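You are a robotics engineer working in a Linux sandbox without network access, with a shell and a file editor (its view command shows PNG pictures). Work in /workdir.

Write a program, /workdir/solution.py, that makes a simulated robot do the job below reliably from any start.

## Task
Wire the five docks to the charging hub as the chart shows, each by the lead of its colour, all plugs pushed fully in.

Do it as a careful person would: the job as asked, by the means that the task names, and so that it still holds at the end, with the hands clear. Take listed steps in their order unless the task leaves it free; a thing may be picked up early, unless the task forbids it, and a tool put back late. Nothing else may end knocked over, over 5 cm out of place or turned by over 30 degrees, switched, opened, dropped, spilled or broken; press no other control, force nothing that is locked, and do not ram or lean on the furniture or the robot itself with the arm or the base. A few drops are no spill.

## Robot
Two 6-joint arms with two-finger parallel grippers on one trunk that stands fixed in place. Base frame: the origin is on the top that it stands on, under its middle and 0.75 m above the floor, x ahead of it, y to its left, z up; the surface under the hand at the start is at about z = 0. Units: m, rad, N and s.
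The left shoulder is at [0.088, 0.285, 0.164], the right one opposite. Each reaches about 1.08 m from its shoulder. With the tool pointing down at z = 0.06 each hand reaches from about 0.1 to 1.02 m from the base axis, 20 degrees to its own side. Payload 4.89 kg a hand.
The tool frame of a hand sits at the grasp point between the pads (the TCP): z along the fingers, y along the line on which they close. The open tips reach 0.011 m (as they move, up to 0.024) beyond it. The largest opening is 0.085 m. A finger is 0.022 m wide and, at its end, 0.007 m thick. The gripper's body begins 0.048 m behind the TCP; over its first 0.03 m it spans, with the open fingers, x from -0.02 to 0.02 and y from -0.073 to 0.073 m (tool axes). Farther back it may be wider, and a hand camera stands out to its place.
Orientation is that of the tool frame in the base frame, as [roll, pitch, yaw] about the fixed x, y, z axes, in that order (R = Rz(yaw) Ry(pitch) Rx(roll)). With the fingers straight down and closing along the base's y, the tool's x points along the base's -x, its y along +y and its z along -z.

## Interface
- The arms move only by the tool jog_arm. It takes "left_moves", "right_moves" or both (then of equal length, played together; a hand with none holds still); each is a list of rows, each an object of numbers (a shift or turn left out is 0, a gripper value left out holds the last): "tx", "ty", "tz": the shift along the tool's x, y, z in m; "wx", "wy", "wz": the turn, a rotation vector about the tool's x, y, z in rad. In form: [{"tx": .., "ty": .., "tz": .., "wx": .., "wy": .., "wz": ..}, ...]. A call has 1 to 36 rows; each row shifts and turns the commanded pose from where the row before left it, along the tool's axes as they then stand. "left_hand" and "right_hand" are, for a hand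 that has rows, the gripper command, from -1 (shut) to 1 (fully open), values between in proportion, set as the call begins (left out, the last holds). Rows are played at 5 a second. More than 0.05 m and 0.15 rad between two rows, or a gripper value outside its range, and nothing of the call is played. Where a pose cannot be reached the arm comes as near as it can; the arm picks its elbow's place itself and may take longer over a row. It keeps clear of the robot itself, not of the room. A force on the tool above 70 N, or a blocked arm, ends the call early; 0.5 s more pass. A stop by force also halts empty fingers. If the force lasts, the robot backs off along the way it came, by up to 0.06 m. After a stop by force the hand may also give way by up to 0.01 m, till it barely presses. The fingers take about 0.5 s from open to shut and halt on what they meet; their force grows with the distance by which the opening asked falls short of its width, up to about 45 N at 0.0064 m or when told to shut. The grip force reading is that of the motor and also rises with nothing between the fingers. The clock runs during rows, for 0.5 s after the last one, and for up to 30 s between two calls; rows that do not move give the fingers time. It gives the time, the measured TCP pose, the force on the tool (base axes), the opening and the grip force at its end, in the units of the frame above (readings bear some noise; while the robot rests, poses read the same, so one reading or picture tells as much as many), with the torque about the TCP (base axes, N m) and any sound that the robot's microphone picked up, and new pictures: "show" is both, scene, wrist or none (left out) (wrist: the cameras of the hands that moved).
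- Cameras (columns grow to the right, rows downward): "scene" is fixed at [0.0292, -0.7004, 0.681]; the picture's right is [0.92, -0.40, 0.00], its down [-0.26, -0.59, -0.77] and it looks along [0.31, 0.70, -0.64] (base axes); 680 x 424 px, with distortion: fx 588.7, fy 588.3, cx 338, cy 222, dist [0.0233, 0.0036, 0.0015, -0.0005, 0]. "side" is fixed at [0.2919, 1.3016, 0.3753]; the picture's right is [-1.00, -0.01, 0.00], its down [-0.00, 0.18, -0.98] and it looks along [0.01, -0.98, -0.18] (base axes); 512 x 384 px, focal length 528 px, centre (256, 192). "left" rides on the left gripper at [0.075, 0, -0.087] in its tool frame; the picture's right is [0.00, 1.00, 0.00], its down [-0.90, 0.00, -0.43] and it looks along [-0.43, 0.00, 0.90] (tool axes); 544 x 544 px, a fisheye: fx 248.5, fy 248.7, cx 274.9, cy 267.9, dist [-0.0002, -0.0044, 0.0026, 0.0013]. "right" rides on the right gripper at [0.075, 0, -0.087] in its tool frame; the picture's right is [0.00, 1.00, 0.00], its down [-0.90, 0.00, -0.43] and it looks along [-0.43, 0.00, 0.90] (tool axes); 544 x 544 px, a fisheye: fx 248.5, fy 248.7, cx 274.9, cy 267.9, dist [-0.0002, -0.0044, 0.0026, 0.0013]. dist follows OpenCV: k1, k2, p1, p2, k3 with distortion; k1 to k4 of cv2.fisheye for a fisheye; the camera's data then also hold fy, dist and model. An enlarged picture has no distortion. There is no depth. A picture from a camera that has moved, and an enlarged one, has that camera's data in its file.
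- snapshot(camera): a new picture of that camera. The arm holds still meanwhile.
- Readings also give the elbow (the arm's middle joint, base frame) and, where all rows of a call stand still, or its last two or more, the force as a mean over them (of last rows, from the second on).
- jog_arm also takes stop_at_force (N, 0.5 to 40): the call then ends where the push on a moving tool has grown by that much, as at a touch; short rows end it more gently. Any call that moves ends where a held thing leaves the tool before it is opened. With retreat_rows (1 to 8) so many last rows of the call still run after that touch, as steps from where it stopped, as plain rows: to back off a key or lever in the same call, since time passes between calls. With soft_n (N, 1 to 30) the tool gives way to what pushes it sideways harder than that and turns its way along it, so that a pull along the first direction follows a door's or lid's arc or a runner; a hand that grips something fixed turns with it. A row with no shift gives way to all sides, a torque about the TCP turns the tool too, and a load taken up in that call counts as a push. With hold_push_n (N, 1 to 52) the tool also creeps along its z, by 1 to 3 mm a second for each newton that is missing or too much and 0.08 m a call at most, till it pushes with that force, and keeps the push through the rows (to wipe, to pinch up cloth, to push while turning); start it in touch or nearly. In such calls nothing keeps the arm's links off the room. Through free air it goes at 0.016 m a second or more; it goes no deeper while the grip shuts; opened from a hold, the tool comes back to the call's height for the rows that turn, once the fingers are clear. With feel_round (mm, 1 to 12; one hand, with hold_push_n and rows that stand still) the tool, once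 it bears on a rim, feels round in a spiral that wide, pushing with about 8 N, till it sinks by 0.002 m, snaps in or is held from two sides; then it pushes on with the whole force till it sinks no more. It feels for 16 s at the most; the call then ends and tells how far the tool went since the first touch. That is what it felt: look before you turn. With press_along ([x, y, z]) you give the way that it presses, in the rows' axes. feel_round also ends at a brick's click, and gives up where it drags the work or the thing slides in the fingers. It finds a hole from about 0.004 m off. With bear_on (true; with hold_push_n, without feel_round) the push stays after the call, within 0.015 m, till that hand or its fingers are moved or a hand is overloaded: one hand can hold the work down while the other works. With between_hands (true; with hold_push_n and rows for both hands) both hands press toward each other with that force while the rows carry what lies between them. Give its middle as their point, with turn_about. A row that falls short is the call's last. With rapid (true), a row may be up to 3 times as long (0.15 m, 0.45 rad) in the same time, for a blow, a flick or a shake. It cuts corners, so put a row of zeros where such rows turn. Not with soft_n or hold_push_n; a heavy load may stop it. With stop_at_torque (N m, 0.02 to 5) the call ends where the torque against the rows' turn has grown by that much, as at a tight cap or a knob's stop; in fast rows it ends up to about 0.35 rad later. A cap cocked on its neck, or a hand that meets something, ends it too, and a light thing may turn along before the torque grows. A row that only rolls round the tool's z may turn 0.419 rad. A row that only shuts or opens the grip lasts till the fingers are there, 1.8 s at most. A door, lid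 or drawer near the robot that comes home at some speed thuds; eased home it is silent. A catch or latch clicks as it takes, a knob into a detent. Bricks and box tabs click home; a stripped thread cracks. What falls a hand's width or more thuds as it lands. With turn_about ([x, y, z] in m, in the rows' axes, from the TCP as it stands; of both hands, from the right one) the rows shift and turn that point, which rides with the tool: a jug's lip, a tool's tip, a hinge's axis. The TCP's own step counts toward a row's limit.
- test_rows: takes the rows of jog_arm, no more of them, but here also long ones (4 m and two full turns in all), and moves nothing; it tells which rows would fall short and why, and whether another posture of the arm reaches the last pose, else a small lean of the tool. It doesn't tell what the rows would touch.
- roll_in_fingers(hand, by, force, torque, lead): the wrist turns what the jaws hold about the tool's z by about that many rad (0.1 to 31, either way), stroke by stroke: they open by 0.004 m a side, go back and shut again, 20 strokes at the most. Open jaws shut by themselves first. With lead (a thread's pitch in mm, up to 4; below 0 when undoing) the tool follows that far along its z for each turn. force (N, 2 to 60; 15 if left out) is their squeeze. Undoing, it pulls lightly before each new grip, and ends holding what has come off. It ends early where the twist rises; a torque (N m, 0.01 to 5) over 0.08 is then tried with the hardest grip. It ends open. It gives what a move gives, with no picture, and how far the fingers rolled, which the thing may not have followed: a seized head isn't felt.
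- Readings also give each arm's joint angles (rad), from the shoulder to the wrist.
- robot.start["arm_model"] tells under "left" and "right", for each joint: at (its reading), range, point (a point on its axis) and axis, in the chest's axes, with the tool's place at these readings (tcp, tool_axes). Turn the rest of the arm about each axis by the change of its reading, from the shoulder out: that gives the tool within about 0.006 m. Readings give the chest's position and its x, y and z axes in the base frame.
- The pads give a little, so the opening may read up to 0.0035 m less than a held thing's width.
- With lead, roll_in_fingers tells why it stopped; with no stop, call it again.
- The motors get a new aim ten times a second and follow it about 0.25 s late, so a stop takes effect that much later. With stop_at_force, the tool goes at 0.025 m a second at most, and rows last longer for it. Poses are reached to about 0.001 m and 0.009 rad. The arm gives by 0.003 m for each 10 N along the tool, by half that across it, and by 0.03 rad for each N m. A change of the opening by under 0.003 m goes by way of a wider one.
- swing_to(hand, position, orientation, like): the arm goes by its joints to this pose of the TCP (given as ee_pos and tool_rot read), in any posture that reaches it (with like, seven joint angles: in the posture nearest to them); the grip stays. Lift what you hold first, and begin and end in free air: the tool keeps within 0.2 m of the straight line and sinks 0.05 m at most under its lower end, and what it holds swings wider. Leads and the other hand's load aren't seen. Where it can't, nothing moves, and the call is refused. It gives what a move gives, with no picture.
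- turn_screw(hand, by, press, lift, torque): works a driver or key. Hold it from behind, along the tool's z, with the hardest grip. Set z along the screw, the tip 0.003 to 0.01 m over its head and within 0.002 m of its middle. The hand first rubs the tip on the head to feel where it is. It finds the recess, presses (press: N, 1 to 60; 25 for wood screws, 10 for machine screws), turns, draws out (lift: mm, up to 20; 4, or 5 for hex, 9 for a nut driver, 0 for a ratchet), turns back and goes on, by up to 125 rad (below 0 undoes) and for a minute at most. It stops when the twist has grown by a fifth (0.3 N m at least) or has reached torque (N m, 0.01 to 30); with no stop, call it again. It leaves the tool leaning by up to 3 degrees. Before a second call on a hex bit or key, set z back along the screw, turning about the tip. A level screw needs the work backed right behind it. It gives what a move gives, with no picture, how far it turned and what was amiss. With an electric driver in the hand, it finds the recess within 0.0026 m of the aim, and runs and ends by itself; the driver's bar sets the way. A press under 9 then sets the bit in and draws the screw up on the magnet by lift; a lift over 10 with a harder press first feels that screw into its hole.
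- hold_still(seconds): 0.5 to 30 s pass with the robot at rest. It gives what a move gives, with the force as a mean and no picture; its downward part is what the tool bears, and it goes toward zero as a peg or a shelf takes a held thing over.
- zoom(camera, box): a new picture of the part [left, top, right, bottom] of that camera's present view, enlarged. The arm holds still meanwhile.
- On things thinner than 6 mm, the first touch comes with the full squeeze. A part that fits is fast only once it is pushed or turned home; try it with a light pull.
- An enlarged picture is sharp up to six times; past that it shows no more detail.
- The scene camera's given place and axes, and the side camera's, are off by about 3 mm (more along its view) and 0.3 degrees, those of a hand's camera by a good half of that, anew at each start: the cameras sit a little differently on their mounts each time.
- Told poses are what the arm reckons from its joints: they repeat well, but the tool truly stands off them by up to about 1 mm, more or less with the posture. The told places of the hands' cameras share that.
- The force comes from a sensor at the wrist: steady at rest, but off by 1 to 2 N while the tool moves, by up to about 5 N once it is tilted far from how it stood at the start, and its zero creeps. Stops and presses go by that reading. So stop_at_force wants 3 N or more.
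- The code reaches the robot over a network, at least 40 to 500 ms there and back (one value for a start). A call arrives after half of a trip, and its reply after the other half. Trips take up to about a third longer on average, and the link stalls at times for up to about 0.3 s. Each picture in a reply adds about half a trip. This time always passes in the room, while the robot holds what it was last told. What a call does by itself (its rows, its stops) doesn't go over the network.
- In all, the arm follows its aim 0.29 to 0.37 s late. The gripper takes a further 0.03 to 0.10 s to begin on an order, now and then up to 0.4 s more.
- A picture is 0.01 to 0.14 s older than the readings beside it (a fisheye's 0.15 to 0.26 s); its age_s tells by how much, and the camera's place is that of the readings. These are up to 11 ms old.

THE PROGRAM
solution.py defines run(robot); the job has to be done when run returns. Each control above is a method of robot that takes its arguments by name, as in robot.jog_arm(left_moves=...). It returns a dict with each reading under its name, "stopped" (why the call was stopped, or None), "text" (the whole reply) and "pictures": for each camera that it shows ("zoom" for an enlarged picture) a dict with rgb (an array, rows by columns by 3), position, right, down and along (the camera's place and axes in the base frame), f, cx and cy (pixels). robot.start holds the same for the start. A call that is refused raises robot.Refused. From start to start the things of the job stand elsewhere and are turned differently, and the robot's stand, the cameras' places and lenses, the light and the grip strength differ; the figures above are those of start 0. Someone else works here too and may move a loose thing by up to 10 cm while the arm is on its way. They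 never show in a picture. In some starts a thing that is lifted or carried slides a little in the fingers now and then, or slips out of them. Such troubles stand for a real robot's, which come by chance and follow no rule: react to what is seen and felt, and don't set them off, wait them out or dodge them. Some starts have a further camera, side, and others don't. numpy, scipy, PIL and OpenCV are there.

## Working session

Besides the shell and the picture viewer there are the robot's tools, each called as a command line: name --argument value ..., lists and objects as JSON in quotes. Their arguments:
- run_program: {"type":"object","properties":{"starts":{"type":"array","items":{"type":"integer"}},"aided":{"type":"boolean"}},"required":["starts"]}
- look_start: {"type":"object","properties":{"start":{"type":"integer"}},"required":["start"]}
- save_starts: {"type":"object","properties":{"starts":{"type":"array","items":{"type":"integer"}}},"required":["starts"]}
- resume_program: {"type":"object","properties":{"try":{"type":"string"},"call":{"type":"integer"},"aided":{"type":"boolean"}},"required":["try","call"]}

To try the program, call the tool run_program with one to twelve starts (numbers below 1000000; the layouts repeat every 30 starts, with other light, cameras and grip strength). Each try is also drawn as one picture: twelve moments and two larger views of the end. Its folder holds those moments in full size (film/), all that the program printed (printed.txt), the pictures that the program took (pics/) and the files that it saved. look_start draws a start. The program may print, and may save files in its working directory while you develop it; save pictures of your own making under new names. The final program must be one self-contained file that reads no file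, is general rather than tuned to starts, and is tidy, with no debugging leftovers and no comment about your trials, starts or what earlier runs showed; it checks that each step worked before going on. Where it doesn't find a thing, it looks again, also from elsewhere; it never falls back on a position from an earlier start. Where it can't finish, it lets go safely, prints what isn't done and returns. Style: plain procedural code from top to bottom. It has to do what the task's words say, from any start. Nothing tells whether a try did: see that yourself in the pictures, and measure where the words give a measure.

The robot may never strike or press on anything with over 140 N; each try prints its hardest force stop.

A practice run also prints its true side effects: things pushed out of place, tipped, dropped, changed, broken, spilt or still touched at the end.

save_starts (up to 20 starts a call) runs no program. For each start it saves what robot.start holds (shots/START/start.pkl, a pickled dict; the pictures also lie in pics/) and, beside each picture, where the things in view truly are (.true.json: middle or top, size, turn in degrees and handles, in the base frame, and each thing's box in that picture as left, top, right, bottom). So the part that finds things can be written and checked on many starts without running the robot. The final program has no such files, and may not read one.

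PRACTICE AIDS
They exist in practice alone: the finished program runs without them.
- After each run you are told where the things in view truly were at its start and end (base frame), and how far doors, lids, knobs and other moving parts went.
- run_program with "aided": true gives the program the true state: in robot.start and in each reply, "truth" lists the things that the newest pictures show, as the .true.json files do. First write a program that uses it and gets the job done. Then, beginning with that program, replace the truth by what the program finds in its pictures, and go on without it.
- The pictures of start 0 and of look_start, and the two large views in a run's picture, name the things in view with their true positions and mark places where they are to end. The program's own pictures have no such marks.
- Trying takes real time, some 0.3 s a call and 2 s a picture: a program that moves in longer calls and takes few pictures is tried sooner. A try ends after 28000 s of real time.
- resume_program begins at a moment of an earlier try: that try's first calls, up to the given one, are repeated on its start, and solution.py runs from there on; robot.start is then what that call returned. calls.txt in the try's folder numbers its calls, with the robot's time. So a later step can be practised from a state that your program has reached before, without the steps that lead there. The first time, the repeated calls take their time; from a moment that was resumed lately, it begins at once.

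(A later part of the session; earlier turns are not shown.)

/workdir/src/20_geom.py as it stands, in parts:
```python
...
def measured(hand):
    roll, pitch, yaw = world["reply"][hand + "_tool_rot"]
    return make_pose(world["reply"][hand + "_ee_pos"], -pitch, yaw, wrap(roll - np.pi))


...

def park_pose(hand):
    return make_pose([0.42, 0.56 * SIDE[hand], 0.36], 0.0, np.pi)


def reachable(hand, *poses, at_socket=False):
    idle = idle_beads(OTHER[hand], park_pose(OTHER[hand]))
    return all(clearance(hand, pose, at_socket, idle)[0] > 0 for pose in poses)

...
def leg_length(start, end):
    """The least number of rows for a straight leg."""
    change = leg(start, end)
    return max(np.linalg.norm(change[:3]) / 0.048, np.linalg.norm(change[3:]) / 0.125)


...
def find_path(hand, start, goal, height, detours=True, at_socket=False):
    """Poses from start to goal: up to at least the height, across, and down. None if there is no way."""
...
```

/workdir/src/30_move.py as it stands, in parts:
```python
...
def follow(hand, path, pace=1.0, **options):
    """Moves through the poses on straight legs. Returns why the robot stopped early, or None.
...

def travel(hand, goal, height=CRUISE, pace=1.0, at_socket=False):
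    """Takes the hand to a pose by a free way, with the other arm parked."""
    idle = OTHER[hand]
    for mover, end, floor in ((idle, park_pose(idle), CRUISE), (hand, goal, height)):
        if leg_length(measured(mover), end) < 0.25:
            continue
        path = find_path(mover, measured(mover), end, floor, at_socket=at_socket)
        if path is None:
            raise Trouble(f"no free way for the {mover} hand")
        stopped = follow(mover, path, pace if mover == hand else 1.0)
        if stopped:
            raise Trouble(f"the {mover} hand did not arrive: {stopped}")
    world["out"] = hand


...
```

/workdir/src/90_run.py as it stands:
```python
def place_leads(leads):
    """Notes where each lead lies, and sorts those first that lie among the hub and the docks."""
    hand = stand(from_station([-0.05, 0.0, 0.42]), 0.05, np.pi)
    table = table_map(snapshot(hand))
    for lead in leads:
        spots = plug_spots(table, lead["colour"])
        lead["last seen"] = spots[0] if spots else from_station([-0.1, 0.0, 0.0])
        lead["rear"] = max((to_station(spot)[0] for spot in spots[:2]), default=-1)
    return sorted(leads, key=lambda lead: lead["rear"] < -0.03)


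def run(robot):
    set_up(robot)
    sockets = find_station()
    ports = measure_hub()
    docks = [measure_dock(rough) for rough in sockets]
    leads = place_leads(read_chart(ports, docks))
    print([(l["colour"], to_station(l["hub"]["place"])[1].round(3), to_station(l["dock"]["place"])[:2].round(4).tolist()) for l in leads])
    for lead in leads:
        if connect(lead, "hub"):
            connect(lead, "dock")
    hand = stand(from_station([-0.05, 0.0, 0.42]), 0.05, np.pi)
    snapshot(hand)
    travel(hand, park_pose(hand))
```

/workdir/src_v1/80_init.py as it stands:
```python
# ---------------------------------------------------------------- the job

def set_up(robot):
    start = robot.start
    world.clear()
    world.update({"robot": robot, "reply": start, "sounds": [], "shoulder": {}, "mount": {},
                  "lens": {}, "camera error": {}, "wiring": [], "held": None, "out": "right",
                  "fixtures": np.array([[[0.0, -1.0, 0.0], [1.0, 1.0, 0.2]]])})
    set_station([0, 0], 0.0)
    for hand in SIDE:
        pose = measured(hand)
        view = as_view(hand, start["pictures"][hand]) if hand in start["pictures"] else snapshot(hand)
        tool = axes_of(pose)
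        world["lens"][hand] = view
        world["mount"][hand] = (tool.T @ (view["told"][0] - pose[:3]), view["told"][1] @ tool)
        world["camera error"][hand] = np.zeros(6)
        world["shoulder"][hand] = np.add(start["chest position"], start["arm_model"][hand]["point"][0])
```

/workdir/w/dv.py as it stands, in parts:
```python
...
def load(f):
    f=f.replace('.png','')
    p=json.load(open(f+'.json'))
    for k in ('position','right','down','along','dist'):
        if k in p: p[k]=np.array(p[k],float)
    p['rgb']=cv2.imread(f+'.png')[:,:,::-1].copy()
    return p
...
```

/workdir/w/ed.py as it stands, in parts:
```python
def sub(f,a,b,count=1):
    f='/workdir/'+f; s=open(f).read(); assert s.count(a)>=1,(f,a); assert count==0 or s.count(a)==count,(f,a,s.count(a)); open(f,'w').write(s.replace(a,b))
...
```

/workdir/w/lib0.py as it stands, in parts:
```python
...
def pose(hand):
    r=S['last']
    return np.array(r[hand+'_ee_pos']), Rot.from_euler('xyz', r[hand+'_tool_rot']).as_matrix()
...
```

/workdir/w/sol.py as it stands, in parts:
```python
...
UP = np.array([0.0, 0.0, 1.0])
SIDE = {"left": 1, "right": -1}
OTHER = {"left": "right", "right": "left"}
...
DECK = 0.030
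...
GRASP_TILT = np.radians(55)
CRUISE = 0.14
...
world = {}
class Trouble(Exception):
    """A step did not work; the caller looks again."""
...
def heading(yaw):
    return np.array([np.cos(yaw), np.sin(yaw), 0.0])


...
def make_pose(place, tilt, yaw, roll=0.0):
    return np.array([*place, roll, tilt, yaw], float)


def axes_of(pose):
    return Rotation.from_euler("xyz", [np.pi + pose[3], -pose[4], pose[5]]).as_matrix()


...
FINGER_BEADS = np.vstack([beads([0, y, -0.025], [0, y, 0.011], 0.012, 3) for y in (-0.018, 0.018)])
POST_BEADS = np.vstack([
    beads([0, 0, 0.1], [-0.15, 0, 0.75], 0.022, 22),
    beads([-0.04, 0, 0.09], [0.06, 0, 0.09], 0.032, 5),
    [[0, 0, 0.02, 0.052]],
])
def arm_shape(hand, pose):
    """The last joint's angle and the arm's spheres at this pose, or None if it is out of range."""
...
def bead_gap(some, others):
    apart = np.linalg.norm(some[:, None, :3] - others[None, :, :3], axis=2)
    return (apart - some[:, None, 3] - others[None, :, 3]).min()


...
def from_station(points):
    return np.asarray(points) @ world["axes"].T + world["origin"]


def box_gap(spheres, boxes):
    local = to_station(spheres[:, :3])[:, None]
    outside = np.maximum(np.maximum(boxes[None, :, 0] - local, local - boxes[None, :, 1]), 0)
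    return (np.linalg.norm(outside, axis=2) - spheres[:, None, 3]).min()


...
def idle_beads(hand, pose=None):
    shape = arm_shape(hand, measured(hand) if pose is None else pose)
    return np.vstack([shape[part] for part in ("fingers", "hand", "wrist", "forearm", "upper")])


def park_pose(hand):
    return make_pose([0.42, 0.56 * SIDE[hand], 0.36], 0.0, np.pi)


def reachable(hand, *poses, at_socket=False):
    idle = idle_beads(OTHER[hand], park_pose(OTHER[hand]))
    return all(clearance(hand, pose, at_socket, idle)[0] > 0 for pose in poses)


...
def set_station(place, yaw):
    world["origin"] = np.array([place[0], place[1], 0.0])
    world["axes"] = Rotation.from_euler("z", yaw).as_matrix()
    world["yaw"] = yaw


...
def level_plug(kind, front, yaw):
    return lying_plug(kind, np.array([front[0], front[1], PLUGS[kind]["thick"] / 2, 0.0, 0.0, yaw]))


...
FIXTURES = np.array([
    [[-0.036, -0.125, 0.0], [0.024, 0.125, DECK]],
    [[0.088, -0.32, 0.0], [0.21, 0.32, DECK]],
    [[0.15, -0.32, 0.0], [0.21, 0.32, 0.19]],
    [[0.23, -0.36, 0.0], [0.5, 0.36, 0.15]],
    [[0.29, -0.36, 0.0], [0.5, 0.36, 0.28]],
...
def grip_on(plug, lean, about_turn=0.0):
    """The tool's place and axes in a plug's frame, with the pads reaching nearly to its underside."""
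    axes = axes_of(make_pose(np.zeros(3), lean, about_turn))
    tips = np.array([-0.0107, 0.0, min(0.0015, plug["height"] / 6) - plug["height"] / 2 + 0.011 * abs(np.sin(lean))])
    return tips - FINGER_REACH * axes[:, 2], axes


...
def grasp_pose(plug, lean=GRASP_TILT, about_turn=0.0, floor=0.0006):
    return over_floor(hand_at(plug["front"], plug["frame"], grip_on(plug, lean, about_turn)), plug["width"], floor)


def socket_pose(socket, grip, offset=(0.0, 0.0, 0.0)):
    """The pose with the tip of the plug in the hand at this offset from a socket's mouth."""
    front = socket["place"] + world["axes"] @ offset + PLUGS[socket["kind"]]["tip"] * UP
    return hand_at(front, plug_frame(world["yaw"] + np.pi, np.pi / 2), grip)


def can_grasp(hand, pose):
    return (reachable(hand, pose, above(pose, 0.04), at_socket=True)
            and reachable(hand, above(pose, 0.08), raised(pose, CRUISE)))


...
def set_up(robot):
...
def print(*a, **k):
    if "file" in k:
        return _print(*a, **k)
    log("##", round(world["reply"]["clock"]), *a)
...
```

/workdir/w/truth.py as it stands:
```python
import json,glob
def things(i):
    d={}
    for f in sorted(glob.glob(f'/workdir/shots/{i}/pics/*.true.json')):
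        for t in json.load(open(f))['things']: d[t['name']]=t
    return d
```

```bash
cd /workdir && ls shots | head -40; ls shots/*/pics/*side.png | wc -l; cat w/montage.py; cat w/t9.py; python3 - <<'E'
import cv2,glob,numpy as np
fs=sorted(glob.glob('shots/*/pics/*side.png'))[:6]
ims=[cv2.resize(cv2.imread(f),(512,384)) for f in fs]
print(fs)
cv2.imwrite('w/m.png',np.vstack([np.hstack(ims[:3]),np.hstack(ims[3:6])]))
E
```

```text
0
1
10
11
12
13
14
15
16
17
18
19
2
20
21
22
23
24
25
26
27
28
29
3
4
5
6
7
8
9
30
import sys, cv2, numpy as np
def montage(files, cols, scale=1.0, labels=None):
    ims=[]
    for i,f in enumerate(files):
        im=cv2.imread(f) if isinstance(f,str) else f
        if scale!=1: im=cv2.resize(im,None,fx=scale,fy=scale,interpolation=cv2.INTER_AREA if scale<1 else cv2.INTER_CUBIC)
        im=im.copy()
        if labels: cv2.putText(im,str(labels[i]),(4,16),0,0.55,(0,255,255),2)
        ims.append(im)
    h=max(i.shape[0] for i in ims); w=max(i.shape[1] for i in ims)
    rows=(len(ims)+cols-1)//cols
    M=np.zeros((rows*h,cols*w,3),np.uint8)
    for k,im in enumerate(ims):
        M[k//cols*h:k//cols*h+im.shape[0],k%cols*w:k%cols*w+im.shape[1]]=im
    return M
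from off import *
from truth import things
import pickle
class R: pass
def setup(i):
    r=R(); r.start=pickle.load(open(f'/workdir/shots/{i}/start.pkl','rb'))
    set_up(r); world['fixtures']=FIXTURES
    T=things(i)
    best=[]
    for x in (0.2738,0.3238,0.3738):
        for y in (0.05,0,-0.05,-0.1):
            sc=0
            for h in SIDE:
                v=world['lens'][h]
                g=sample(v,grid(np.array([x-0.006,y,DECK]),[1,0,0],[0,1,0],(0.05,0.205),0.003)).mean(axis=2)
                sc+=np.log(g+10).mean()
            best.append((sc,x,y))
    set_station(min(best)[1:],0)
    return T
def pose_lean(mid,way,lean,about):
    p=make_pose([*mid[:2],0.0015+0.011*abs(np.sin(lean))],lean,yaw_of(way)+about)
    p[:3]-=axes_of(p)@[0,0,FINGER_REACH]; return p
def ok(mid,way,leans):
    return any(can_grasp(h,pose_lean(mid,way,np.radians(l),a)) for h in SIDE for a in (0,np.pi) for l in leans)
if __name__=="__main__":
  n=np.zeros(4,int)
  for i in range(30):
    T=setup(i)
    if T is None: print(i,'no hub'); continue
    s=f"{i} {world['origin'][:2]} "
    for c in ('yellow','blue','red','green','white'):
        f,a=true_front(T[c+' wide plug']); w=heading(a)
        sock={'place':from_station([0,0,DECK]),'kind':'wide'}
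        if hands_for(f,w,sock): n[0]+=1; continue
        if ok(f-0.0125*w,w,[0]): n[1]+=1; continue
        if ok(f-0.0125*w,w,[-12,12,-24,24,-36,36]): n[2]+=1; s+=f" {c}:lean"; continue
        n[3]+=1
        g,b=true_front(T[c+' small plug'])
        s+=f" {c}:NO small={ok(g-0.0125*heading(b),heading(b),[0])}/{ok(g-0.0125*heading(b),heading(b),[-12,12,-24,24,-36,36])} cable="+''.join('UL.'[0 if ok(f-d*w,w,[0]) else 1 if ok(f-d*w,w,[-12,12,-24,24,-36,36]) else 2] for d in (0.06,0.09,0.12,0.15))
    print(s)
  print(n)
['shots/0/pics/000_side.png', 'shots/1/pics/000_side.png', 'shots/10/pics/000_side.png', 'shots/11/pics/000_side.png', 'shots/12/pics/000_side.png', 'shots/13/pics/000_side.png']
```

View /workdir/w/m.png

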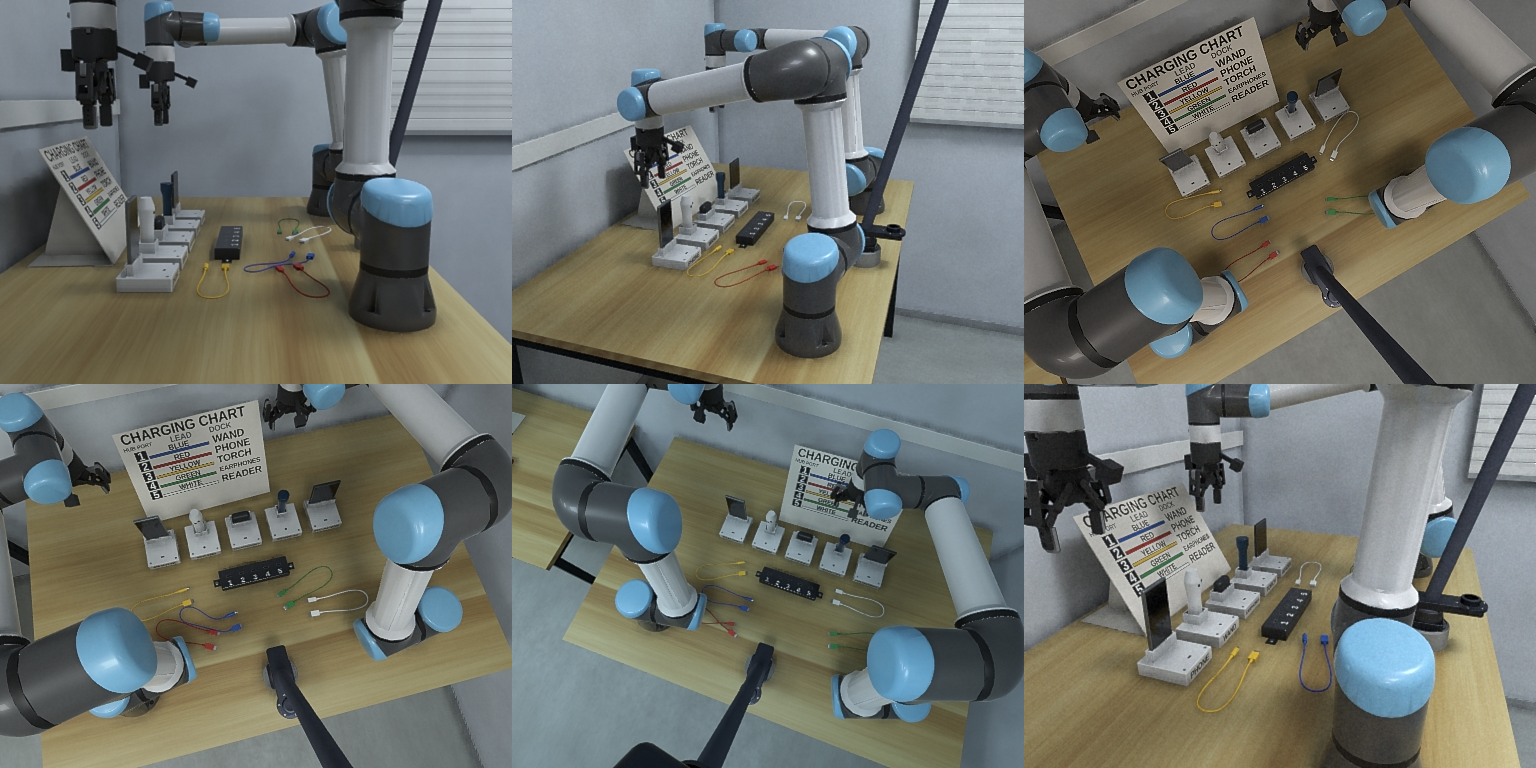

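```bash
cd /workdir/w && cat > t13.py <<'E'
from off import *
import pickle
class R: pass
r=R(); r.start=pickle.load(open('/workdir/shots/1/start.pkl','rb'))
set_up(r); world['fixtures']=FIXTURES
print(world['shoulder'], r.start['arm_model']['right']['range'], r.start['arm_model']['left']['range'])
for i in range(0,30,3):
    s=pickle.load(open(f'/workdir/shots/{i}/start.pkl','rb'))
    print(np.add(s["chest position"], s["arm_model"]['left']["point"][0]),np.add(s["chest position"], s["arm_model"]['right']["point"][0]), s['right_joint angles'][0], s['right_ee_pos'])
def stow(hand,ang,rad=0.47,z=0.2):
    a=np.radians(ang)*SIDE[hand]
    sh=world['shoulder'][hand]
    ahead=heading(a); inward=SIDE[hand]*np.array([ahead[1],-ahead[0],0])
    p=sh*[1,1,0]+rad*ahead+0.134*inward+z*UP
    return make_pose(p,0,a+np.pi)
import sys
for ang in (57,110,135,160):
    globals()['park_pose']=lambda hand: stow(hand,ang)
    print('ang',ang,stow('right',ang))
    for x in (0.2738,0.3238,0.3738):
        s=''
        for y in (0.05,0,-0.05,-0.1):
            set_station([x,y],0)
            socks=[{'place':from_station([0,0.08-0.04*k,DECK]),'kind':'wide'} for k in range(5)]+[{'place':from_station([0.112,0.27-0.135*k,DECK]),'kind':'round' if k%2 else 'flat'} for k in range(5)]
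            for n,so in enumerate(socks):
                g=grip_on(level_plug(so['kind'],[0,0],0),GRASP_TILT)
                ok=[reachable(h,socket_pose(so,g),socket_pose(so,g,[-0.012,0,0.07]),at_socket=True) for h in SIDE]
                s+='.LRB'[ok[0]+2*ok[1]]+(' ' if n==4 else '')
            s+=' | '
        print(x,s)
E
python3 t13.py
```

```text
{'left': array([0.0599, 0.4199, 0.1641]), 'right': array([ 0.0599, -0.4201,  0.1641])} [[-2.96706, 2.96706], [-1.65806, 1.95477], [0.0, 0.0], [0.03491, 2.86234], [-1.15192, 4.76475], [-2.96706, 2.96706], [-3.05433, 3.05433]] [[-2.96706, 2.96706], [-1.65806, 1.95477], [0.0, 0.0], [0.03491, 2.86234], [-1.15192, 4.76475], [-2.96706, 2.96706], [-3.05433, 3.05433]]
[0.06   0.42   0.1639] [ 0.06   -0.42    0.1639] 0.337 [0.551, -0.1065, 0.3172]
[0.06   0.4199 0.1641] [ 0.06   -0.4201  0.1641] -0.044 [0.6262, -0.3111, 0.2828]
[0.0602 0.4199 0.1639] [ 0.0602 -0.4201  0.1639] -0.18 [0.545, -0.3725, 0.2787]
[0.06  0.42  0.164] [ 0.06  -0.42   0.164] 0.323 [0.6186, -0.0917, 0.2785]
[0.06   0.4198 0.1641] [ 0.06   -0.4202  0.1641] 0.325 [0.5494, -0.1136, 0.2503]
[0.06   0.42   0.1638] [ 0.06   -0.42    0.1638] 0.412 [0.5587, -0.0563, 0.3539]
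[0.0599 0.4199 0.1639] [ 0.0599 -0.4201  0.1639] 0.265 [0.5406, -0.1503, 0.3433]
[0.06   0.4198 0.1639] [ 0.06   -0.4202  0.1639] 0.318 [0.5482, -0.1189, 0.2492]
[0.06   0.42   0.1641] [ 0.06   -0.42    0.1641] 0.112 [0.5095, -0.2344, 0.3225]
[0.0599 0.4201 0.1641] [ 0.0599 -0.4199  0.1641] 0.309 [0.5856, -0.1117, 0.2479]
ang 57 [ 0.4283 -0.7413  0.2     0.      0.      2.1468]
0.2738 BBBBB .LBB. | BBBBB .BBB. | BBBBB .BBR. | BBBB. BBB.. | 
0.3238 BBBBB .BBBB | BBBBB RBBBL | BBBBB BBBB. | BBBB. BBBB. | 
0.3738 BBBBB BBBBB | BBBBB BBBBB | BBBBB BBBBB | BBBBR BBBBR | 
ang 110 [ 0.0251 -0.9076  0.2     0.      0.      1.2217]
0.2738 BBBBB .LBB. | BBBBB .BBB. | BBBBB .BBR. | BBBB. BBB.. | 
0.3238 BBBBB .BBBB | BBBBB RBBBL | BBBBB BBBB. | BBBB. BBBB. | 
0.3738 BBBBB BBBBB | BBBBB BBBBB | BBBBB BBBBB | BBBBR BBBBR | 
ang 135 [-0.1777 -0.8472  0.2     0.      0.      0.7854]
0.2738 BBBBB .LBB. | BBBBB .BBB. | BBBBB .BBR. | BBBB. BBB.. | 
0.3238 BBBBB .BBBB | BBBBB RBBBL | BBBBB BBBB. | BBBB. BBBB. | 
0.3738 BBBBB BBBBB | BBBBB BBBBB | BBBBB BBBBB | BBBBR BBBBR | 
ang 160 [-0.3359 -0.7068  0.2     0.      0.      0.3491]
0.2738 BBBBB .LBB. | BBBBB .BBB. | BBBBB .BBR. | BBBB. BBB.. | 
0.3238 BBBBB .BBBB | BBBBB RBBBL | BBBBB BBBB. | BBBB. BBBB. | 
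0.3738 BBBBB BBBBB | BBBBB BBBBB | BBBBB BBBBB | BBBBR BBBBR | 
```

```bash
cd /workdir/w && cat >> t13.py <<'E'
def why(hand,pose):
    shape=arm_shape(hand,pose)
    if shape is None:
        axes=axes_of(pose); wr=pose[:3]-0.242*axes[:,2]; out=wr-world['shoulder'][hand]
        return f'none r={np.hypot(*out[:2]):.3f}'
    idle=idle_beads(OTHER[hand],park_pose(OTHER[hand]))
    front = np.vstack([shape["fingers"], shape["hand"], shape["wrist"]])
    moving = np.vstack([front, shape["forearm"]])
    bulky = np.vstack([shape["hand"][:7], shape["wrist"]])
    return dict(tw=round(shape['twist'],2),up=round(bead_gap(front, shape["upper"]) - 0.025,3),cam=round(bead_gap(shape["hand"][7:], shape["forearm"]) - 0.01,3),post=round(bead_gap(moving, POST_BEADS) - 0.008,3),idle=round(bead_gap(moving, idle) - 0.03,3),fix=round(box_gap(moving[len(FINGER_BEADS):], world["fixtures"]),3))
for x,y,k in ((0.2738,0.05,5),(0.2738,0,9),(0.2738,-0.1,4),(0.3238,-0.1,4),(0.3238,-0.05,9),(0.2738,-0.1,8)):
    set_station([x,y],0)
    socks=[{'place':from_station([0,0.08-0.04*k,DECK]),'kind':'wide'} for k in range(5)]+[{'place':from_station([0.112,0.27-0.135*k,DECK]),'kind':'round' if k%2 else 'flat'} for k in range(5)]
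    so=socks[k]; g=grip_on(level_plug(so['kind'],[0,0],0),GRASP_TILT)
    print(so)
    for h in SIDE:
        for off in ([0,0,0],[-0.012,0,0.07]):
            p=socket_pose(so,g,off); print('  ',h,p.round(2),why(h,p))
E
python3 t13.py | tail -30
```

```text
{'place': array([0.3858, 0.32  , 0.03  ]), 'kind': 'flat'}
   left [ 0.37  0.32  0.07  0.   -0.61  3.14] none r=0.195
   left [ 0.35  0.32  0.14  0.   -0.61  3.14] none r=0.185
   right [ 0.37  0.32  0.07  0.   -0.61  3.14] {'tw': np.float64(1.09), 'up': np.float64(0.247), 'cam': np.float64(0.068), 'post': np.float64(0.199), 'idle': np.float64(0.074), 'fix': np.float64(0.057)}
   right [ 0.35  0.32  0.14  0.   -0.61  3.14] {'tw': np.float64(1.11), 'up': np.float64(0.245), 'cam': np.float64(0.068), 'post': np.float64(0.206), 'idle': np.float64(0.078), 'fix': np.float64(0.079)}
{'place': array([ 0.3858, -0.27  ,  0.03  ]), 'kind': 'flat'}
   left [ 0.37 -0.27  0.07  0.   -0.61  3.14] {'tw': np.float64(1.06), 'up': np.float64(0.249), 'cam': np.float64(0.069), 'post': np.float64(0.163), 'idle': np.float64(0.101), 'fix': np.float64(0.06)}
   left [ 0.35 -0.27  0.14  0.   -0.61  3.14] {'tw': np.float64(1.08), 'up': np.float64(0.247), 'cam': np.float64(0.068), 'post': np.float64(0.191), 'idle': np.float64(0.108), 'fix': np.float64(0.079)}
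   right [ 0.37 -0.27  0.07  0.   -0.61  3.14] none r=0.225
   right [ 0.35 -0.27  0.14  0.   -0.61  3.14] {'tw': np.float64(0.08), 'up': np.float64(-0.015), 'cam': np.float64(0.121), 'post': np.float64(0.243), 'idle': np.float64(0.564), 'fix': np.float64(0.079)}
{'place': array([ 0.2738, -0.18  ,  0.03  ]), 'kind': 'wide'}
   left [ 0.25 -0.18  0.07  0.   -0.61  3.14] {'tw': np.float64(1.19), 'up': np.float64(0.237), 'cam': np.float64(0.067), 'post': np.float64(0.054), 'idle': np.float64(0.12), 'fix': np.float64(0.063)}
   left [ 0.24 -0.18  0.14  0.   -0.61  3.14] {'tw': np.float64(1.21), 'up': np.float64(0.24), 'cam': np.float64(0.067), 'post': np.float64(0.059), 'idle': np.float64(0.125), 'fix': np.float64(0.134)}
   right [ 0.25 -0.18  0.07  0.   -0.61  3.14] none r=0.246
   right [ 0.24 -0.18  0.14  0.   -0.61  3.14] {'tw': np.float64(0.71), 'up': np.float64(0.013), 'cam': np.float64(0.08), 'post': np.float64(0.146), 'idle': np.float64(0.453), 'fix': np.float64(0.134)}
{'place': array([ 0.3238, -0.18  ,  0.03  ]), 'kind': 'wide'}
   left [ 0.3  -0.18  0.07  0.   -0.61  3.14] {'tw': np.float64(1.1), 'up': np.float64(0.24), 'cam': np.float64(0.068), 'post': np.float64(0.089), 'idle': np.float64(0.137), 'fix': np.float64(0.063)}
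   left [ 0.29 -0.18  0.14  0.   -0.61  3.14] {'tw': np.float64(1.12), 'up': np.float64(0.242), 'cam': np.float64(0.068), 'post': np.float64(0.096), 'idle': np.float64(0.144), 'fix': np.float64(0.134)}
   right [ 0.3  -0.18  0.07  0.   -0.61  3.14] {'tw': np.float64(0.53), 'up': np.float64(-0.007), 'cam': np.float64(0.09), 'post': np.float64(0.157), 'idle': np.float64(0.472), 'fix': np.float64(0.063)}
   right [ 0.29 -0.18  0.14  0.   -0.61  3.14] {'tw': np.float64(0.56), 'up': np.float64(0.022), 'cam': np.float64(0.088), 'post': np.float64(0.166), 'idle': np.float64(0.468), 'fix': np.float64(0.134)}
{'place': array([ 0.4358, -0.32  ,  0.03  ]), 'kind': 'flat'}
   left [ 0.42 -0.32  0.07  0.   -0.61  3.14] {'tw': np.float64(1.03), 'up': np.float64(0.247), 'cam': np.float64(0.069), 'post': np.float64(0.222), 'idle': np.float64(0.112), 'fix': np.float64(0.061)}
   left [ 0.4  -0.32  0.14  0.   -0.61  3.14] {'tw': np.float64(1.04), 'up': np.float64(0.245), 'cam': np.float64(0.069), 'post': np.float64(0.226), 'idle': np.float64(0.123), 'fix': np.float64(0.079)}
   right [ 0.42 -0.32  0.07  0.   -0.61  3.14] none r=0.239
   right [ 0.4  -0.32  0.14  0.   -0.61  3.14] {'tw': np.float64(-0.14), 'up': np.float64(-0.006), 'cam': np.float64(0.124), 'post': np.float64(0.282), 'idle': np.float64(0.593), 'fix': np.float64(0.079)}
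{'place': array([ 0.3858, -0.235 ,  0.03  ]), 'kind': 'round'}
   left [ 0.37 -0.24  0.07  0.   -0.61  3.14] {'tw': np.float64(1.04), 'up': np.float64(0.25), 'cam': np.float64(0.069), 'post': np.float64(0.143), 'idle': np.float64(0.126), 'fix': np.float64(0.054)}
   left [ 0.36 -0.24  0.14  0.   -0.61  3.14] {'tw': np.float64(1.05), 'up': np.float64(0.247), 'cam': np.float64(0.069), 'post': np.float64(0.172), 'idle': np.float64(0.133), 'fix': np.float64(0.078)}
   right [ 0.37 -0.24  0.07  0.   -0.61  3.14] {'tw': np.float64(0.22), 'up': np.float64(-0.016), 'cam': np.float64(0.112), 'post': np.float64(0.208), 'idle': np.float64(0.537), 'fix': np.float64(0.054)}
   right [ 0.36 -0.24  0.14  0.   -0.61  3.14] {'tw': np.float64(0.23), 'up': np.float64(0.009), 'cam': np.float64(0.111), 'post': np.float64(0.231), 'idle': np.float64(0.543), 'fix': np.float64(0.078)}
```

```bash
cd /workdir/w && sed -i "s/    globals()\['park_pose'\]=lambda hand: stow(hand,ang)/    import off; off.park_pose=park_pose=lambda hand: stow(hand,ang)/; s/for ang in (57,110,135,160)/for ang in (57,90,110,135,160)/" t13.py && python3 t13.py | sed -n 12,31p
```

```text
ang 57 [ 0.4283 -0.7413  0.2     0.      0.      2.1468]
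0.2738 BBBBB .BBB. | BBBBB .BBB. | BBBBB .BBB. | BBBBL BBB.. | 
0.3238 BBBBB .BBBB | BBBBB .BBB. | BBBBB BBBB. | BBBBL BBBR. | 
0.3738 BBBBB LBBBB | BBBBB BBBBB | BBBBB BBBBR | BBBBB BBBBR | 
ang 90 [ 0.1939 -0.8901  0.2     0.      0.      1.5708]
0.2738 BBBBB .BBBL | BBBBB RBBBL | BBBBB RBBB. | BBBBL BBBL. | 
0.3238 BBBBB .BBBB | BBBBB RBBBL | BBBBB BBBB. | BBBBL BBBB. | 
0.3738 BBBBB BBBBB | BBBBB BBBBB | BBBBB BBBBB | BBBBB BBBBR | 
ang 110 [ 0.0251 -0.9076  0.2     0.      0.      1.2217]
0.2738 BBBBB RBBBL | BBBBB RBBBL | BBBBB RBBBL | BBBBL BBBL. | 
0.3238 BBBBB RBBBB | BBBBB RBBBL | BBBBB BBBBL | BBBBL BBBB. | 
0.3738 BBBBB BBBBB | BBBBB BBBBB | BBBBB BBBBB | BBBBB BBBBB | 
ang 135 [-0.1777 -0.8472  0.2     0.      0.      0.7854]
0.2738 BBBBB RBBBL | BBBBB RBBBL | BBBBB RBBBL | BBBBL BBBLL | 
0.3238 BBBBB RBBBB | BBBBB RBBBL | BBBBB BBBBL | BBBBL BBBBL | 
0.3738 BBBBB BBBBB | BBBBB BBBBB | BBBBB BBBBB | BBBBB BBBBB | 
ang 160 [-0.3359 -0.7068  0.2     0.      0.      0.3491]
0.2738 BBBBB RBBBL | BBBBB RBBBL | BBBBB RBBBL | BBBBL BBBLL | 
0.3238 BBBBB RBBBB | BBBBB RBBBL | BBBBB BBBBL | BBBBL BBBBL | 
0.3738 BBBBB BBBBB | BBBBB BBBBB | BBBBB BBBBB | BBBBB BBBBB | 
```

```bash
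cd /workdir && python3 - <<'E'
import sys; sys.path.insert(0,'w')
from ed import sub
sub('src/20_geom.py','''def park_pose(hand):
    return make_pose([0.42, 0.56 * SIDE[hand], 0.36], 0.0, np.pi)


def reachable(hand, *poses, at_socket=False):
    idle = idle_beads(OTHER[hand], park_pose(OTHER[hand]))
''','''def parking_arc(hand):
    """Poses that swing an arm outward round its shoulder, till it is out of the other's way."""
    side, foot = SIDE[hand], world["shoulder"][hand] * [1, 1, 0]
    return [make_pose(foot + 0.47 * heading(angle - 0.29 * side) + 0.25 * UP, 0.0, angle + np.pi)
            for angle in side * np.radians([40, 72, 104, 136])]


def reachable(hand, *poses, at_socket=False):
    idle = world["parked"][OTHER[hand]]
''')
sub('src/30_move.py','''def travel(hand, goal, height=CRUISE, pace=1.0, at_socket=False):
    """Takes the hand to a pose by a free way, with the other arm parked."""
    idle = OTHER[hand]
    for mover, end, floor in ((idle, park_pose(idle), CRUISE), (hand, goal, height)):
        if leg_length(measured(mover), end) < 0.25:
            continue
        path = find_path(mover, measured(mover), end, floor, at_socket=at_socket)
        if path is None:
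            raise Trouble(f"no free way for the {mover} hand")
        stopped = follow(mover, path, pace if mover == hand else 1.0)
        if stopped:
            raise Trouble(f"the {mover} hand did not arrive: {stopped}")
    world["out"] = hand
''','''def drive(hand, path, pace=1.0):
    if path is None:
        raise Trouble(f"no free way for the {hand} hand")
    stopped = follow(hand, path, pace)
    if stopped:
        raise Trouble(f"the {hand} hand did not arrive: {stopped}")


def is_parked(hand):
    return measured(hand)[1] * SIDE[hand] > 0.7


def park(hand):
    if not is_parked(hand):
        arc = parking_arc(hand)
        path = find_path(hand, measured(hand), arc[0], CRUISE)
        drive(hand, path and path + arc[1:])


def travel(hand, goal, height=CRUISE, pace=1.0, at_socket=False):
    """Takes the hand to a pose by a free way, with the other arm parked."""
    park(OTHER[hand])
    world["out"] = hand
    back = parking_arc(hand)[-2::-1] if is_parked(hand) else []
    if leg_length(measured(hand), goal) > 0.25:
        path = find_path(hand, back[-1] if back else measured(hand), goal, height, at_socket=at_socket)
        drive(hand, path and back + path, pace)
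''')
sub('src/80_init.py','''"shoulder": {}, "mount": {},''','''"shoulder": {}, "parked": {}, "mount": {},''')
sub('src/80_init.py','''start["arm_model"][hand]["point"][0])
''','''start["arm_model"][hand]["point"][0])
        world["parked"][hand] = idle_beads(hand, parking_arc(hand)[-1])
''')
sub('src/90_run.py','''    travel(hand, park_pose(hand))''','''    park(hand)''')
E
grep -n park_pose src/*.py; cd w; cat > t14.py <<'E'
from off import *
import pickle,time
class R: pass
r=R(); r.start=pickle.load(open('/workdir/shots/1/start.pkl','rb'))
set_up(r); world['fixtures']=FIXTURES
print(parking_arc('right'))
yaws=np.arange(-180,180,10)
print(' '*14+''.join('|' if y%90==0 else ' ' for y in yaws))
for X in (0.2738,0.3738):
  set_station([X,0],0); print('hub',X)
  for x in (0.12,0.16,0.2,0.24,0.28,0.32):
    if x>X-0.05: continue
    for y in (0,0.1,0.2,0.3):
        s=''
        for a in yaws:
            p=grasp_pose(level_plug('wide',[x,y],np.radians(a)))
            s+='.LRB'[can_grasp('left',p)+2*can_grasp('right',p)]
        print(f'{x:.2f} {y:5.2f}    ',s)
E
time python3 t14.py
```

```text
[array([ 0.4913, -0.6066,  0.25  ,  0.    ,  0.    ,  2.4435]), array([ 0.3269, -0.8069,  0.25  ,  0.    ,  0.    ,  1.885 ]), array([ 0.0813, -0.8896,  0.25  ,  0.    ,  0.    ,  1.3265]), array([-0.1707, -0.8296,  0.25  ,  0.    ,  0.    ,  0.7679])]
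              |        |        |        |        
hub 0.2738
0.12  0.00     ....BBRRR...................LLLBB...
0.12  0.10     ..BBBBRR.....RR.LL.............BB...
0.12  0.20     ..RRRR...........RR..L......BBBBB.L.
0.12  0.30     .....................LLL..LLLBBBBLL.
0.16  0.00     .......RRRRR.............LLLLL......
0.16  0.10     ....BBRRR.....R..L..........BB......
0.16  0.20     ....RR...........RR.......LBBB......
0.16  0.30     .......................LLLLLBBBBL...
0.20  0.00     .........RRRRR.........LLLLL........
0.20  0.10     .....BBRRR....R..LL......BBB........
0.20  0.20     ....B...........RRR.L....LBB........
0.20  0.30     ..LL.................R..LLLBBBLL....
hub 0.3738
0.12  0.00     BBBBBBRRR...................LLLBBBBB
0.12  0.10     BBBBBBRR.....RR.LL.............BBBBB
0.12  0.20     BBRRRR...........RR..L......BBBBBBBB
0.12  0.30     RRR..................LLL..LLLBBBBBBR
0.16  0.00     BBBBBBBRRRRR.............LLLLLBBBBBB
0.16  0.10     BBBBBBRRR.....R..L..........BBBBBBBB
0.16  0.20     BBBBRR...........RR.......LBBBBBBBBB
0.16  0.30     BB.....................LLLLLBBBBBBBB
0.20  0.00     ..BBBBBBRRRRRR.........LLLLLLBBBBBB.
0.20  0.10     ..BBBBBRRR....R..LL......BBBBBBBBBB.
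0.20  0.20     BBBBB...........RRR.L....LBBBBBBBBBB
0.20  0.30     LLLL.................R..LLLBBBBBBBBL
0.24  0.00     ......BBBRRRRR.L.....R.LLLLLBBB.....
0.24  0.10     ...BBBBBRRR......LL....LLBBBBBB.....
0.24  0.20     ...BLLL.........RRR.LL..LLBBBBB.....
0.24  0.30     ..LLLL.............RRR...LBBBBBBBL..
0.28  0.00     ........BBRRR..LL...RR..LLLBB.......
0.28  0.10     .....BBBRRRR....RLL...R.LBBBB.......
0.28  0.20     ....LLLL.........RR.LLL..BBBB.......
0.28  0.30     ..LLLLLL...........RRRRL..BBBBBB....
0.32  0.00     .........BBBR..BL...RB..LBBB........
0.32  0.10     ......BBBRRRR..RRLLLLLB.RBB.........
0.32  0.20     .....LLLLL.......RR.LLLL.BB.........
0.32  0.30     ..LLLLLLL..........RRRRLL.RBBBB.....
real	0m2.484s
user	0m2.555s
sys	0m0.039s
```

```bash
cd /workdir && grep -n "pop" runs/012_start*/log.txt | cut -c1-200; n=$(grep -n "pop" runs/012_start34/log.txt | head -1 | cut -d: -f1); sed -n "$((n-22)),$((n+4))p" runs/012_start34/log.txt | sed 's/ \+/ /g' | cut -c1-220; cat w/pk.py; ls runs/012_start34 runs/012_start34/film; python3 w/t12.py 012
```

```text
runs/012_start34/log.txt:263:  [231] t=461.3 left n=10 [0.2874 0.0651 0.2853] [   0.1    6.  -180. ] F=[0.1, 0.4, -0.1] w=0.0212  ['heard: pop, thud']
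## 413 blue dock round pic 74 [0.271 0.31 ] [ 0. -0. 120.] low 0 views 2 mis 0.01 true slope 0 err [-0.8 0.2 -0.6]
 [213] t=418.9 right n=21 [ 0.4193 -0.5597 0.3605] [ -0.2 -0.1 179.9] F=[0.3, -0.2, -1.2] w=0.0853 
 [214] t=423.0 left n=16 [0.2857 0.2848 0.0632] [ -0.4 55. 120.3] F=[0.5, 0.9, 0.2] w=0.0853 
 [215] t=424.5 left n=2 [0.2857 0.2848 0.0632] [ -0.4 55. 120.3] F=[0.5, 0.7, 0.2] w=0.0418 {'left_hand': -0.0117647058823529} 
 [216] pic75 zoom {'camera': 'left', 'box': [216, 274, 330, 387]}
 [217] t=426.6 left n=3 [0.2859 0.2848 0.0442] [ 0.3 55.3 119.7] F=[0.9, 0.8, 0.4] w=0.0216 {'left_hand': -0.48235294117647065} 
 [218] t=428.7 left n=3 [0.2863 0.2845 0.0241] [ 0.1 54.7 119.9] F=[1.0, 1.1, 0.3] w=0.0216 {'stop_at_force': 6} 
 [219] t=430.2 left n=2 [0.2864 0.2845 0.024 ] [ 0.1 54.7 120.4] F=[0.7, 1.1, -0.1] w=0.0108 {'left_hand': -1.0} 
 [220] pic76 zoom {'camera': 'left', 'box': [202, 233, 344, 375]}
## inhand pic 76 left err [-0.3 -0.1 0.7] tilt 90 thought 90 w 0.0108
 [221] t=433.1 left n=8 [0.2933 0.2429 0.1401] [ 0.1 55. 120.1] F=[0.4, 0.7, -0.2] w=0.0108 
 [222] t=440.6 left n=33 [0.4047 0.1352 0.1398] [ 0.2 -34.9 -180. ] F=[0.4, -0.5, -0.4] w=0.0108 
 [223] t=444.1 left n=5 [0.4057 0.1348 0.085 ] [ 0.2 -35.4 -180. ] F=[0.0, -1.0, 0.1] w=0.0108 {'stop_at_force': 8} 
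 [224] t=446.7 left n=12 [0.4049 0.1349 0.07 ] [ -0.3 -35.1 179.7] F=[0.6, -0.9, 1.6] w=0.0108 {'stop_at_force': 3} ["stopped in row 9 (left hand): the force on the tool changed by as much as was asked; the commanded pos
 [225] t=448.6 left n=5 [0.4172 0.1348 0.0719] [ 0.3 -34.6 180. ] F=[0.0, -0.4, -0.2] w=0.0108 
 [226] t=450.5 left n=5 [0.4174 0.1344 0.0687] [ -0.3 -35.4 -179.8] F=[1.5, -0.6, 0.5] w=0.0108 {'stop_at_force': 3} ["stopped in row 5 (left hand): the force on the tool changed by as much as was asked; the commanded po
 [227] pic77 zoom {'camera': 'left', 'box': [202, 233, 344, 375]}
## inhand pic 77 left err [-0.4 -0.4 0.1] tilt 4 thought 0 w 0.0108
 [228] t=454.7 left n=3 [0.4166 0.1345 0.0597] [ -0.2 -37.3 -179.2] F=[0.5, -0.8, 1.4] w=0.0108 {'hold_push_n': 16, 'feel_round': 4} ['the left tool went since the first touch: [-0.001, 0.0, -0.0066]', 'heard: snap', 'st
## 455 round left extra -0.2 depth 10.3 ['snap'] off [-0.6212 -0.28 ]
 [229] t=456.2 left n=2 [0.4167 0.1345 0.0597] [ -0.2 -37.3 -179.2] F=[0.3, -0.6, 0.5] w=0.0216 {'left_hand': -0.48705882352941177} 
 [230] t=458.4 left n=6 [0.3958 0.1343 0.1396] [ -0.3 -37.3 -179.2] F=[0.8, -0.8, -2.1] w=0.0212 
 [231] t=461.3 left n=10 [0.2874 0.0651 0.2853] [ 0.1 6. -180. ] F=[0.1, 0.4, -0.1] w=0.0212 ['heard: pop, thud']
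 [232] t=463.0 left n=2 [0.2876 0.0651 0.285 ] [ 0.1 6. -180. ] F=[0.2, 0.1, -0.3] w=0.0853 {'left_hand': 1.0} 
 [233] pic78 snapshot {'camera': 'left'}
 [234] pic79 zoom {'camera': 'left', 'box': [249, 61, 339, 151]}
 [235] pic80 zoom {'camera': 'left', 'box': [230, 41, 320, 131]}
# usage: pk.py run:pic,pic run:pic ... [cols scale]
from off import *
fs=[];lab=[];cols=6;sc=0.5
for a in sys.argv[1:]:
    if a.startswith('c='): cols=int(a[2:]); continue
    if a.startswith('s='): sc=float(a[2:]); continue
    run,ps=a.split(':'); P=pics(run)
    for p in ps.split(','):
        for q in (range(int(p.split('-')[0]),int(p.split('-')[1])+1) if '-' in p[1:] else [int(p)]):
            fs.append(P[q-1] if q>0 else P[q]); lab.append(f"{run.split('start')[1]} p{q}")
cv2.imwrite('m.png',montage(fs,cols,sc,lab))
runs/012_start34:
calls.txt
film
film.png
log.txt
pics
printed.txt
solution.py
truth.jsonl

runs/012_start34/film:
00_0s.png
01_42s.png
02_92s.png
03_137s.png
04_202s.png
05_316s.png
06_447s.png
07_691s.png
08_809s.png
09_949s.png
10_1168s.png
11_1305s.png
31 blu hub wide h0   -73 moved 0.10 reach 0.23 bearing     5 release    -2 got     9 roll -3->1 hroll 0
31 blu doc roun h0   111 moved 0.24 reach 0.15 bearing   115 release   129 got   146 roll 0->0 hroll -0
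31 red doc flat h0   168 moved 0.04 reach 0.14 bearing   -19 release   -18 got    -9 roll 4->4 hroll 0
31 gre hub wide h0   103 moved 0.17 reach 0.29 bearing   -22 release    16 got   -24 roll -3->1 hroll -0
31 gre hub wide h0    79 moved 0.06 reach 0.16 bearing    22 release    56 got     7 roll 1->-0 hroll -0
31 gre hub wide h0    86 moved 0.05 reach 0.16 bearing    19 release    64 got   -12 roll -0->5 hroll 0
31 gre hub wide h0    74 moved 0.20 reach 0.33 bearing     3 release    16 got    16 roll 5->2 hroll -0
31 gre doc flat h0   161 moved 0.07 reach 0.17 bearing    22 release    19 got    27 roll 3->5 hroll -0
31 whi hub wide h0    97 moved 0.03 reach 0.16 bearing    -3 release    23 got     1 roll -1->0 hroll -0
31 whi hub wide h0    98 moved 0.05 reach 0.18 bearing     4 release    22 got    -6 roll 0->-0 hroll 0
31 whi hub wide h0    92 moved 0.04 reach 0.14 bearing    15 release    43 got     3 roll -0->-0 hroll -0
31 whi hub wide h0    95 moved 0.04 reach 0.16 bearing     7 release    40 got     4 roll -0->2 hroll -0
31 whi hub wide h0    99 moved 0.03 reach 0.16 bearing     7 release    36 got     4 roll 2->6 hroll -0
31 whi hub wide h0   103 moved 0.04 reach 0.14 bearing    15 release    47 got    12 roll 6->-31 hroll -0
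31 whi hub wide h0   101 moved 0.04 reach 0.14 bearing    17 release    49 got    20 roll 9->15 hroll -0
31 whi hub wide h0   121 moved 0.06 reach 0.16 bearing   -21 release    14 got   -17 roll 15->7 hroll 0
34 yel hub wide h0   -78 moved 0.04 reach 0.13 bearing   -17 release   -27 got   -22 roll -1->3 hroll -0
34 yel doc roun h0   162 moved 0.05 reach 0.16 bearing    15 release   -26 got   -23 roll 0->0 hroll 0
34 blu hub wide h0   -67 moved 0.15 reach 0.28 bearing    -4 release   -23 got     8 roll -1->-2 hroll -0
34 blu hub wide h0   -59 moved 0.07 reach 0.20 bearing   -12 release   -16 got     1 roll -2->-0 hroll -0
34 red hub wide h0  -136 moved 0.04 reach 0.13 bearing    18 release     0 got    10 roll -1->1 hroll 0
34 red hub wide h0  -126 moved 0.06 reach 0.13 bearing   -28 release   -39 got   -39 roll 1->-6 hroll 0
34 red doc flat h0   149 moved 0.16 reach 0.17 bearing    59 release    61 got    51 roll 0->-0 hroll 0
34 red doc flat h0  -160 moved 0.06 reach 0.16 bearing   -21 release   -35 got   -34 roll -0->4 hroll -0
34 red doc flat h0  -130 moved 0.09 reach 0.16 bearing   -36 release   -35 got   -36 roll -5->-2 hroll -0
34 gre hub wide h0    77 moved 0.16 reach 0.29 bearing     0 release    13 got   -22 roll 4->3 hroll 0
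34 gre hub wide h0    55 moved 0.06 reach 0.16 bearing    23 release    50 got    16 roll 3->2 hroll -0
34 gre hub wide h0    71 moved 0.06 reach 0.14 bearing   -27 release     4 got   -20 roll 2->2 hroll 0
34 gre hub wide h0    51 moved 0.08 reach 0.18 bearing    19 release    40 got    22 roll 2->3 hroll 0
34 gre doc flat h0   166 moved 0.07 reach 0.14 bearing   -32 release   -61 got   -32 roll -0->3 hroll -0
34 whi hub wide h0    87 moved 0.06 reach 0.18 bearing    14 release    47 got    16 roll 3->4 hroll -0
34 whi hub wide h0   103 moved 0.03 reach 0.16 bearing     5 release    31 got    -1 roll 4->7 hroll 0
34 whi hub wide h0   102 moved 0.05 reach 0.13 bearing    21 release    48 got    13 roll 7->-30 hroll -0
37 yel hub wide h0   -87 moved 0.06 reach 0.13 bearing   -26 release   -33 got   -30 roll -1->1 hroll -0
37 yel doc roun h0    82 moved 0.16 reach 0.14 bearing    71 release     8 got     9 roll 0->0 hroll 0
37 whi hub wide h0    90 moved 0.06 reach 0.16 bearing   -22 release    15 got    14 roll -3->-1 hroll -0
37 whi hub wide h0   -82 moved 0.04 reach 0.17 bearing    -5 release    -8 got   -11 roll 1->-2 hroll 0
37 blu hub wide h0   -61 moved 0.10 reach 0.22 bearing   -15 release   -44 got   -14 roll -5->-7 hroll 0
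37 blu hub wide h0   -75 moved 0.10 reach 0.20 bearing   -23 release   -45 got   -21 roll -7->2 hroll 0
37 blu hub wide h0   -96 moved 0.04 reach 0.13 bearing    18 release   -11 got    16 roll 2->-10 hroll 0
45 yel hub wide h0   -97 moved 0.09 reach 0.05 bearing    27 release   -23 got   -15 roll -2->0 hroll 0
45 yel doc roun h0  -117 moved 0.03 reach 0.10 bearing     5 release    87 got    45 roll 0->0 hroll -0
45 yel doc roun h0   -72 moved 0.05 reach 0.13 bearing   -20 release    -4 got   -14 roll 0->0 hroll 0
45 blu hub wide h0   -84 moved 0.20 reach 0.17 bearing    83 release   114 got   102 roll 1->7 hroll 0
45 red hub wide h0  -105 moved 0.16 reach 0.17 bearing    61 release   105 got    78 roll 3->-5 hroll 0
45 red hub wide h0   -27 moved 0.13 reach 0.22 bearing    30 release    58 got    42 roll -5->2 hroll 0
45 gre hub wide h0   105 moved 0.24 reach 0.37 bearing   -14 release   -30 got   -35 roll 3->1 hroll -0
54 red hub wide h0  -109 moved 0.04 reach 0.15 bearing    17 release   -26 got    -6 roll 0->133 hroll -0
54 red hub wide h0  -122 moved 0.07 reach 0.17 bearing   -22 release   -42 got   -38 roll -0->-3 hroll -0
54 gre hub wide h0    98 moved 0.09 reach 0.21 bearing   -13 release    22 got    21 roll 2->-1 hroll 0
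54 gre doc flat h0   170 moved 0.08 reach 0.19 bearing    18 release    10 got    11 roll 3->-4 hroll -0
54 whi hub wide h0   -43 moved 0.07 reach 0.13 bearing   -32 release   -49 got   -31 roll 68->-92 hroll 46
54 whi hub wide h0   -74 moved 0.03 reach 0.13 bearing   -15 release     0 got     2 roll -92->81 hroll -48
56 blu hub wide h0  -106 moved 0.22 reach 0.34 bearing    15 release    30 got    42 roll -2->-2 hroll -0
56 red hub wide h0    94 moved 0.07 reach 0.19 bearing   -15 release   -11 got   -11 roll 90->92 hroll -46
56 red hub wide h0    83 moved 0.07 reach 0.18 bearing    17 release     6 got    31 roll 92->2 hroll -46
```

```bash
cd /workdir/w && python3 pk.py 012_start34:76,77,78 c=3 s=0.9 && python3 - <<'E'
import cv2,numpy as np
m=cv2.imread('m.png'); f=cv2.imread('../runs/012_start34/film/06_447s.png'); print(f.shape,m.shape)
f=cv2.resize(f,(m.shape[1],int(f.shape[0]*m.shape[1]/f.shape[1])))
cv2.imwrite('m.png',np.vstack([m,f]))
E
```

```text
(400, 640, 3) (490, 1470, 3)
```

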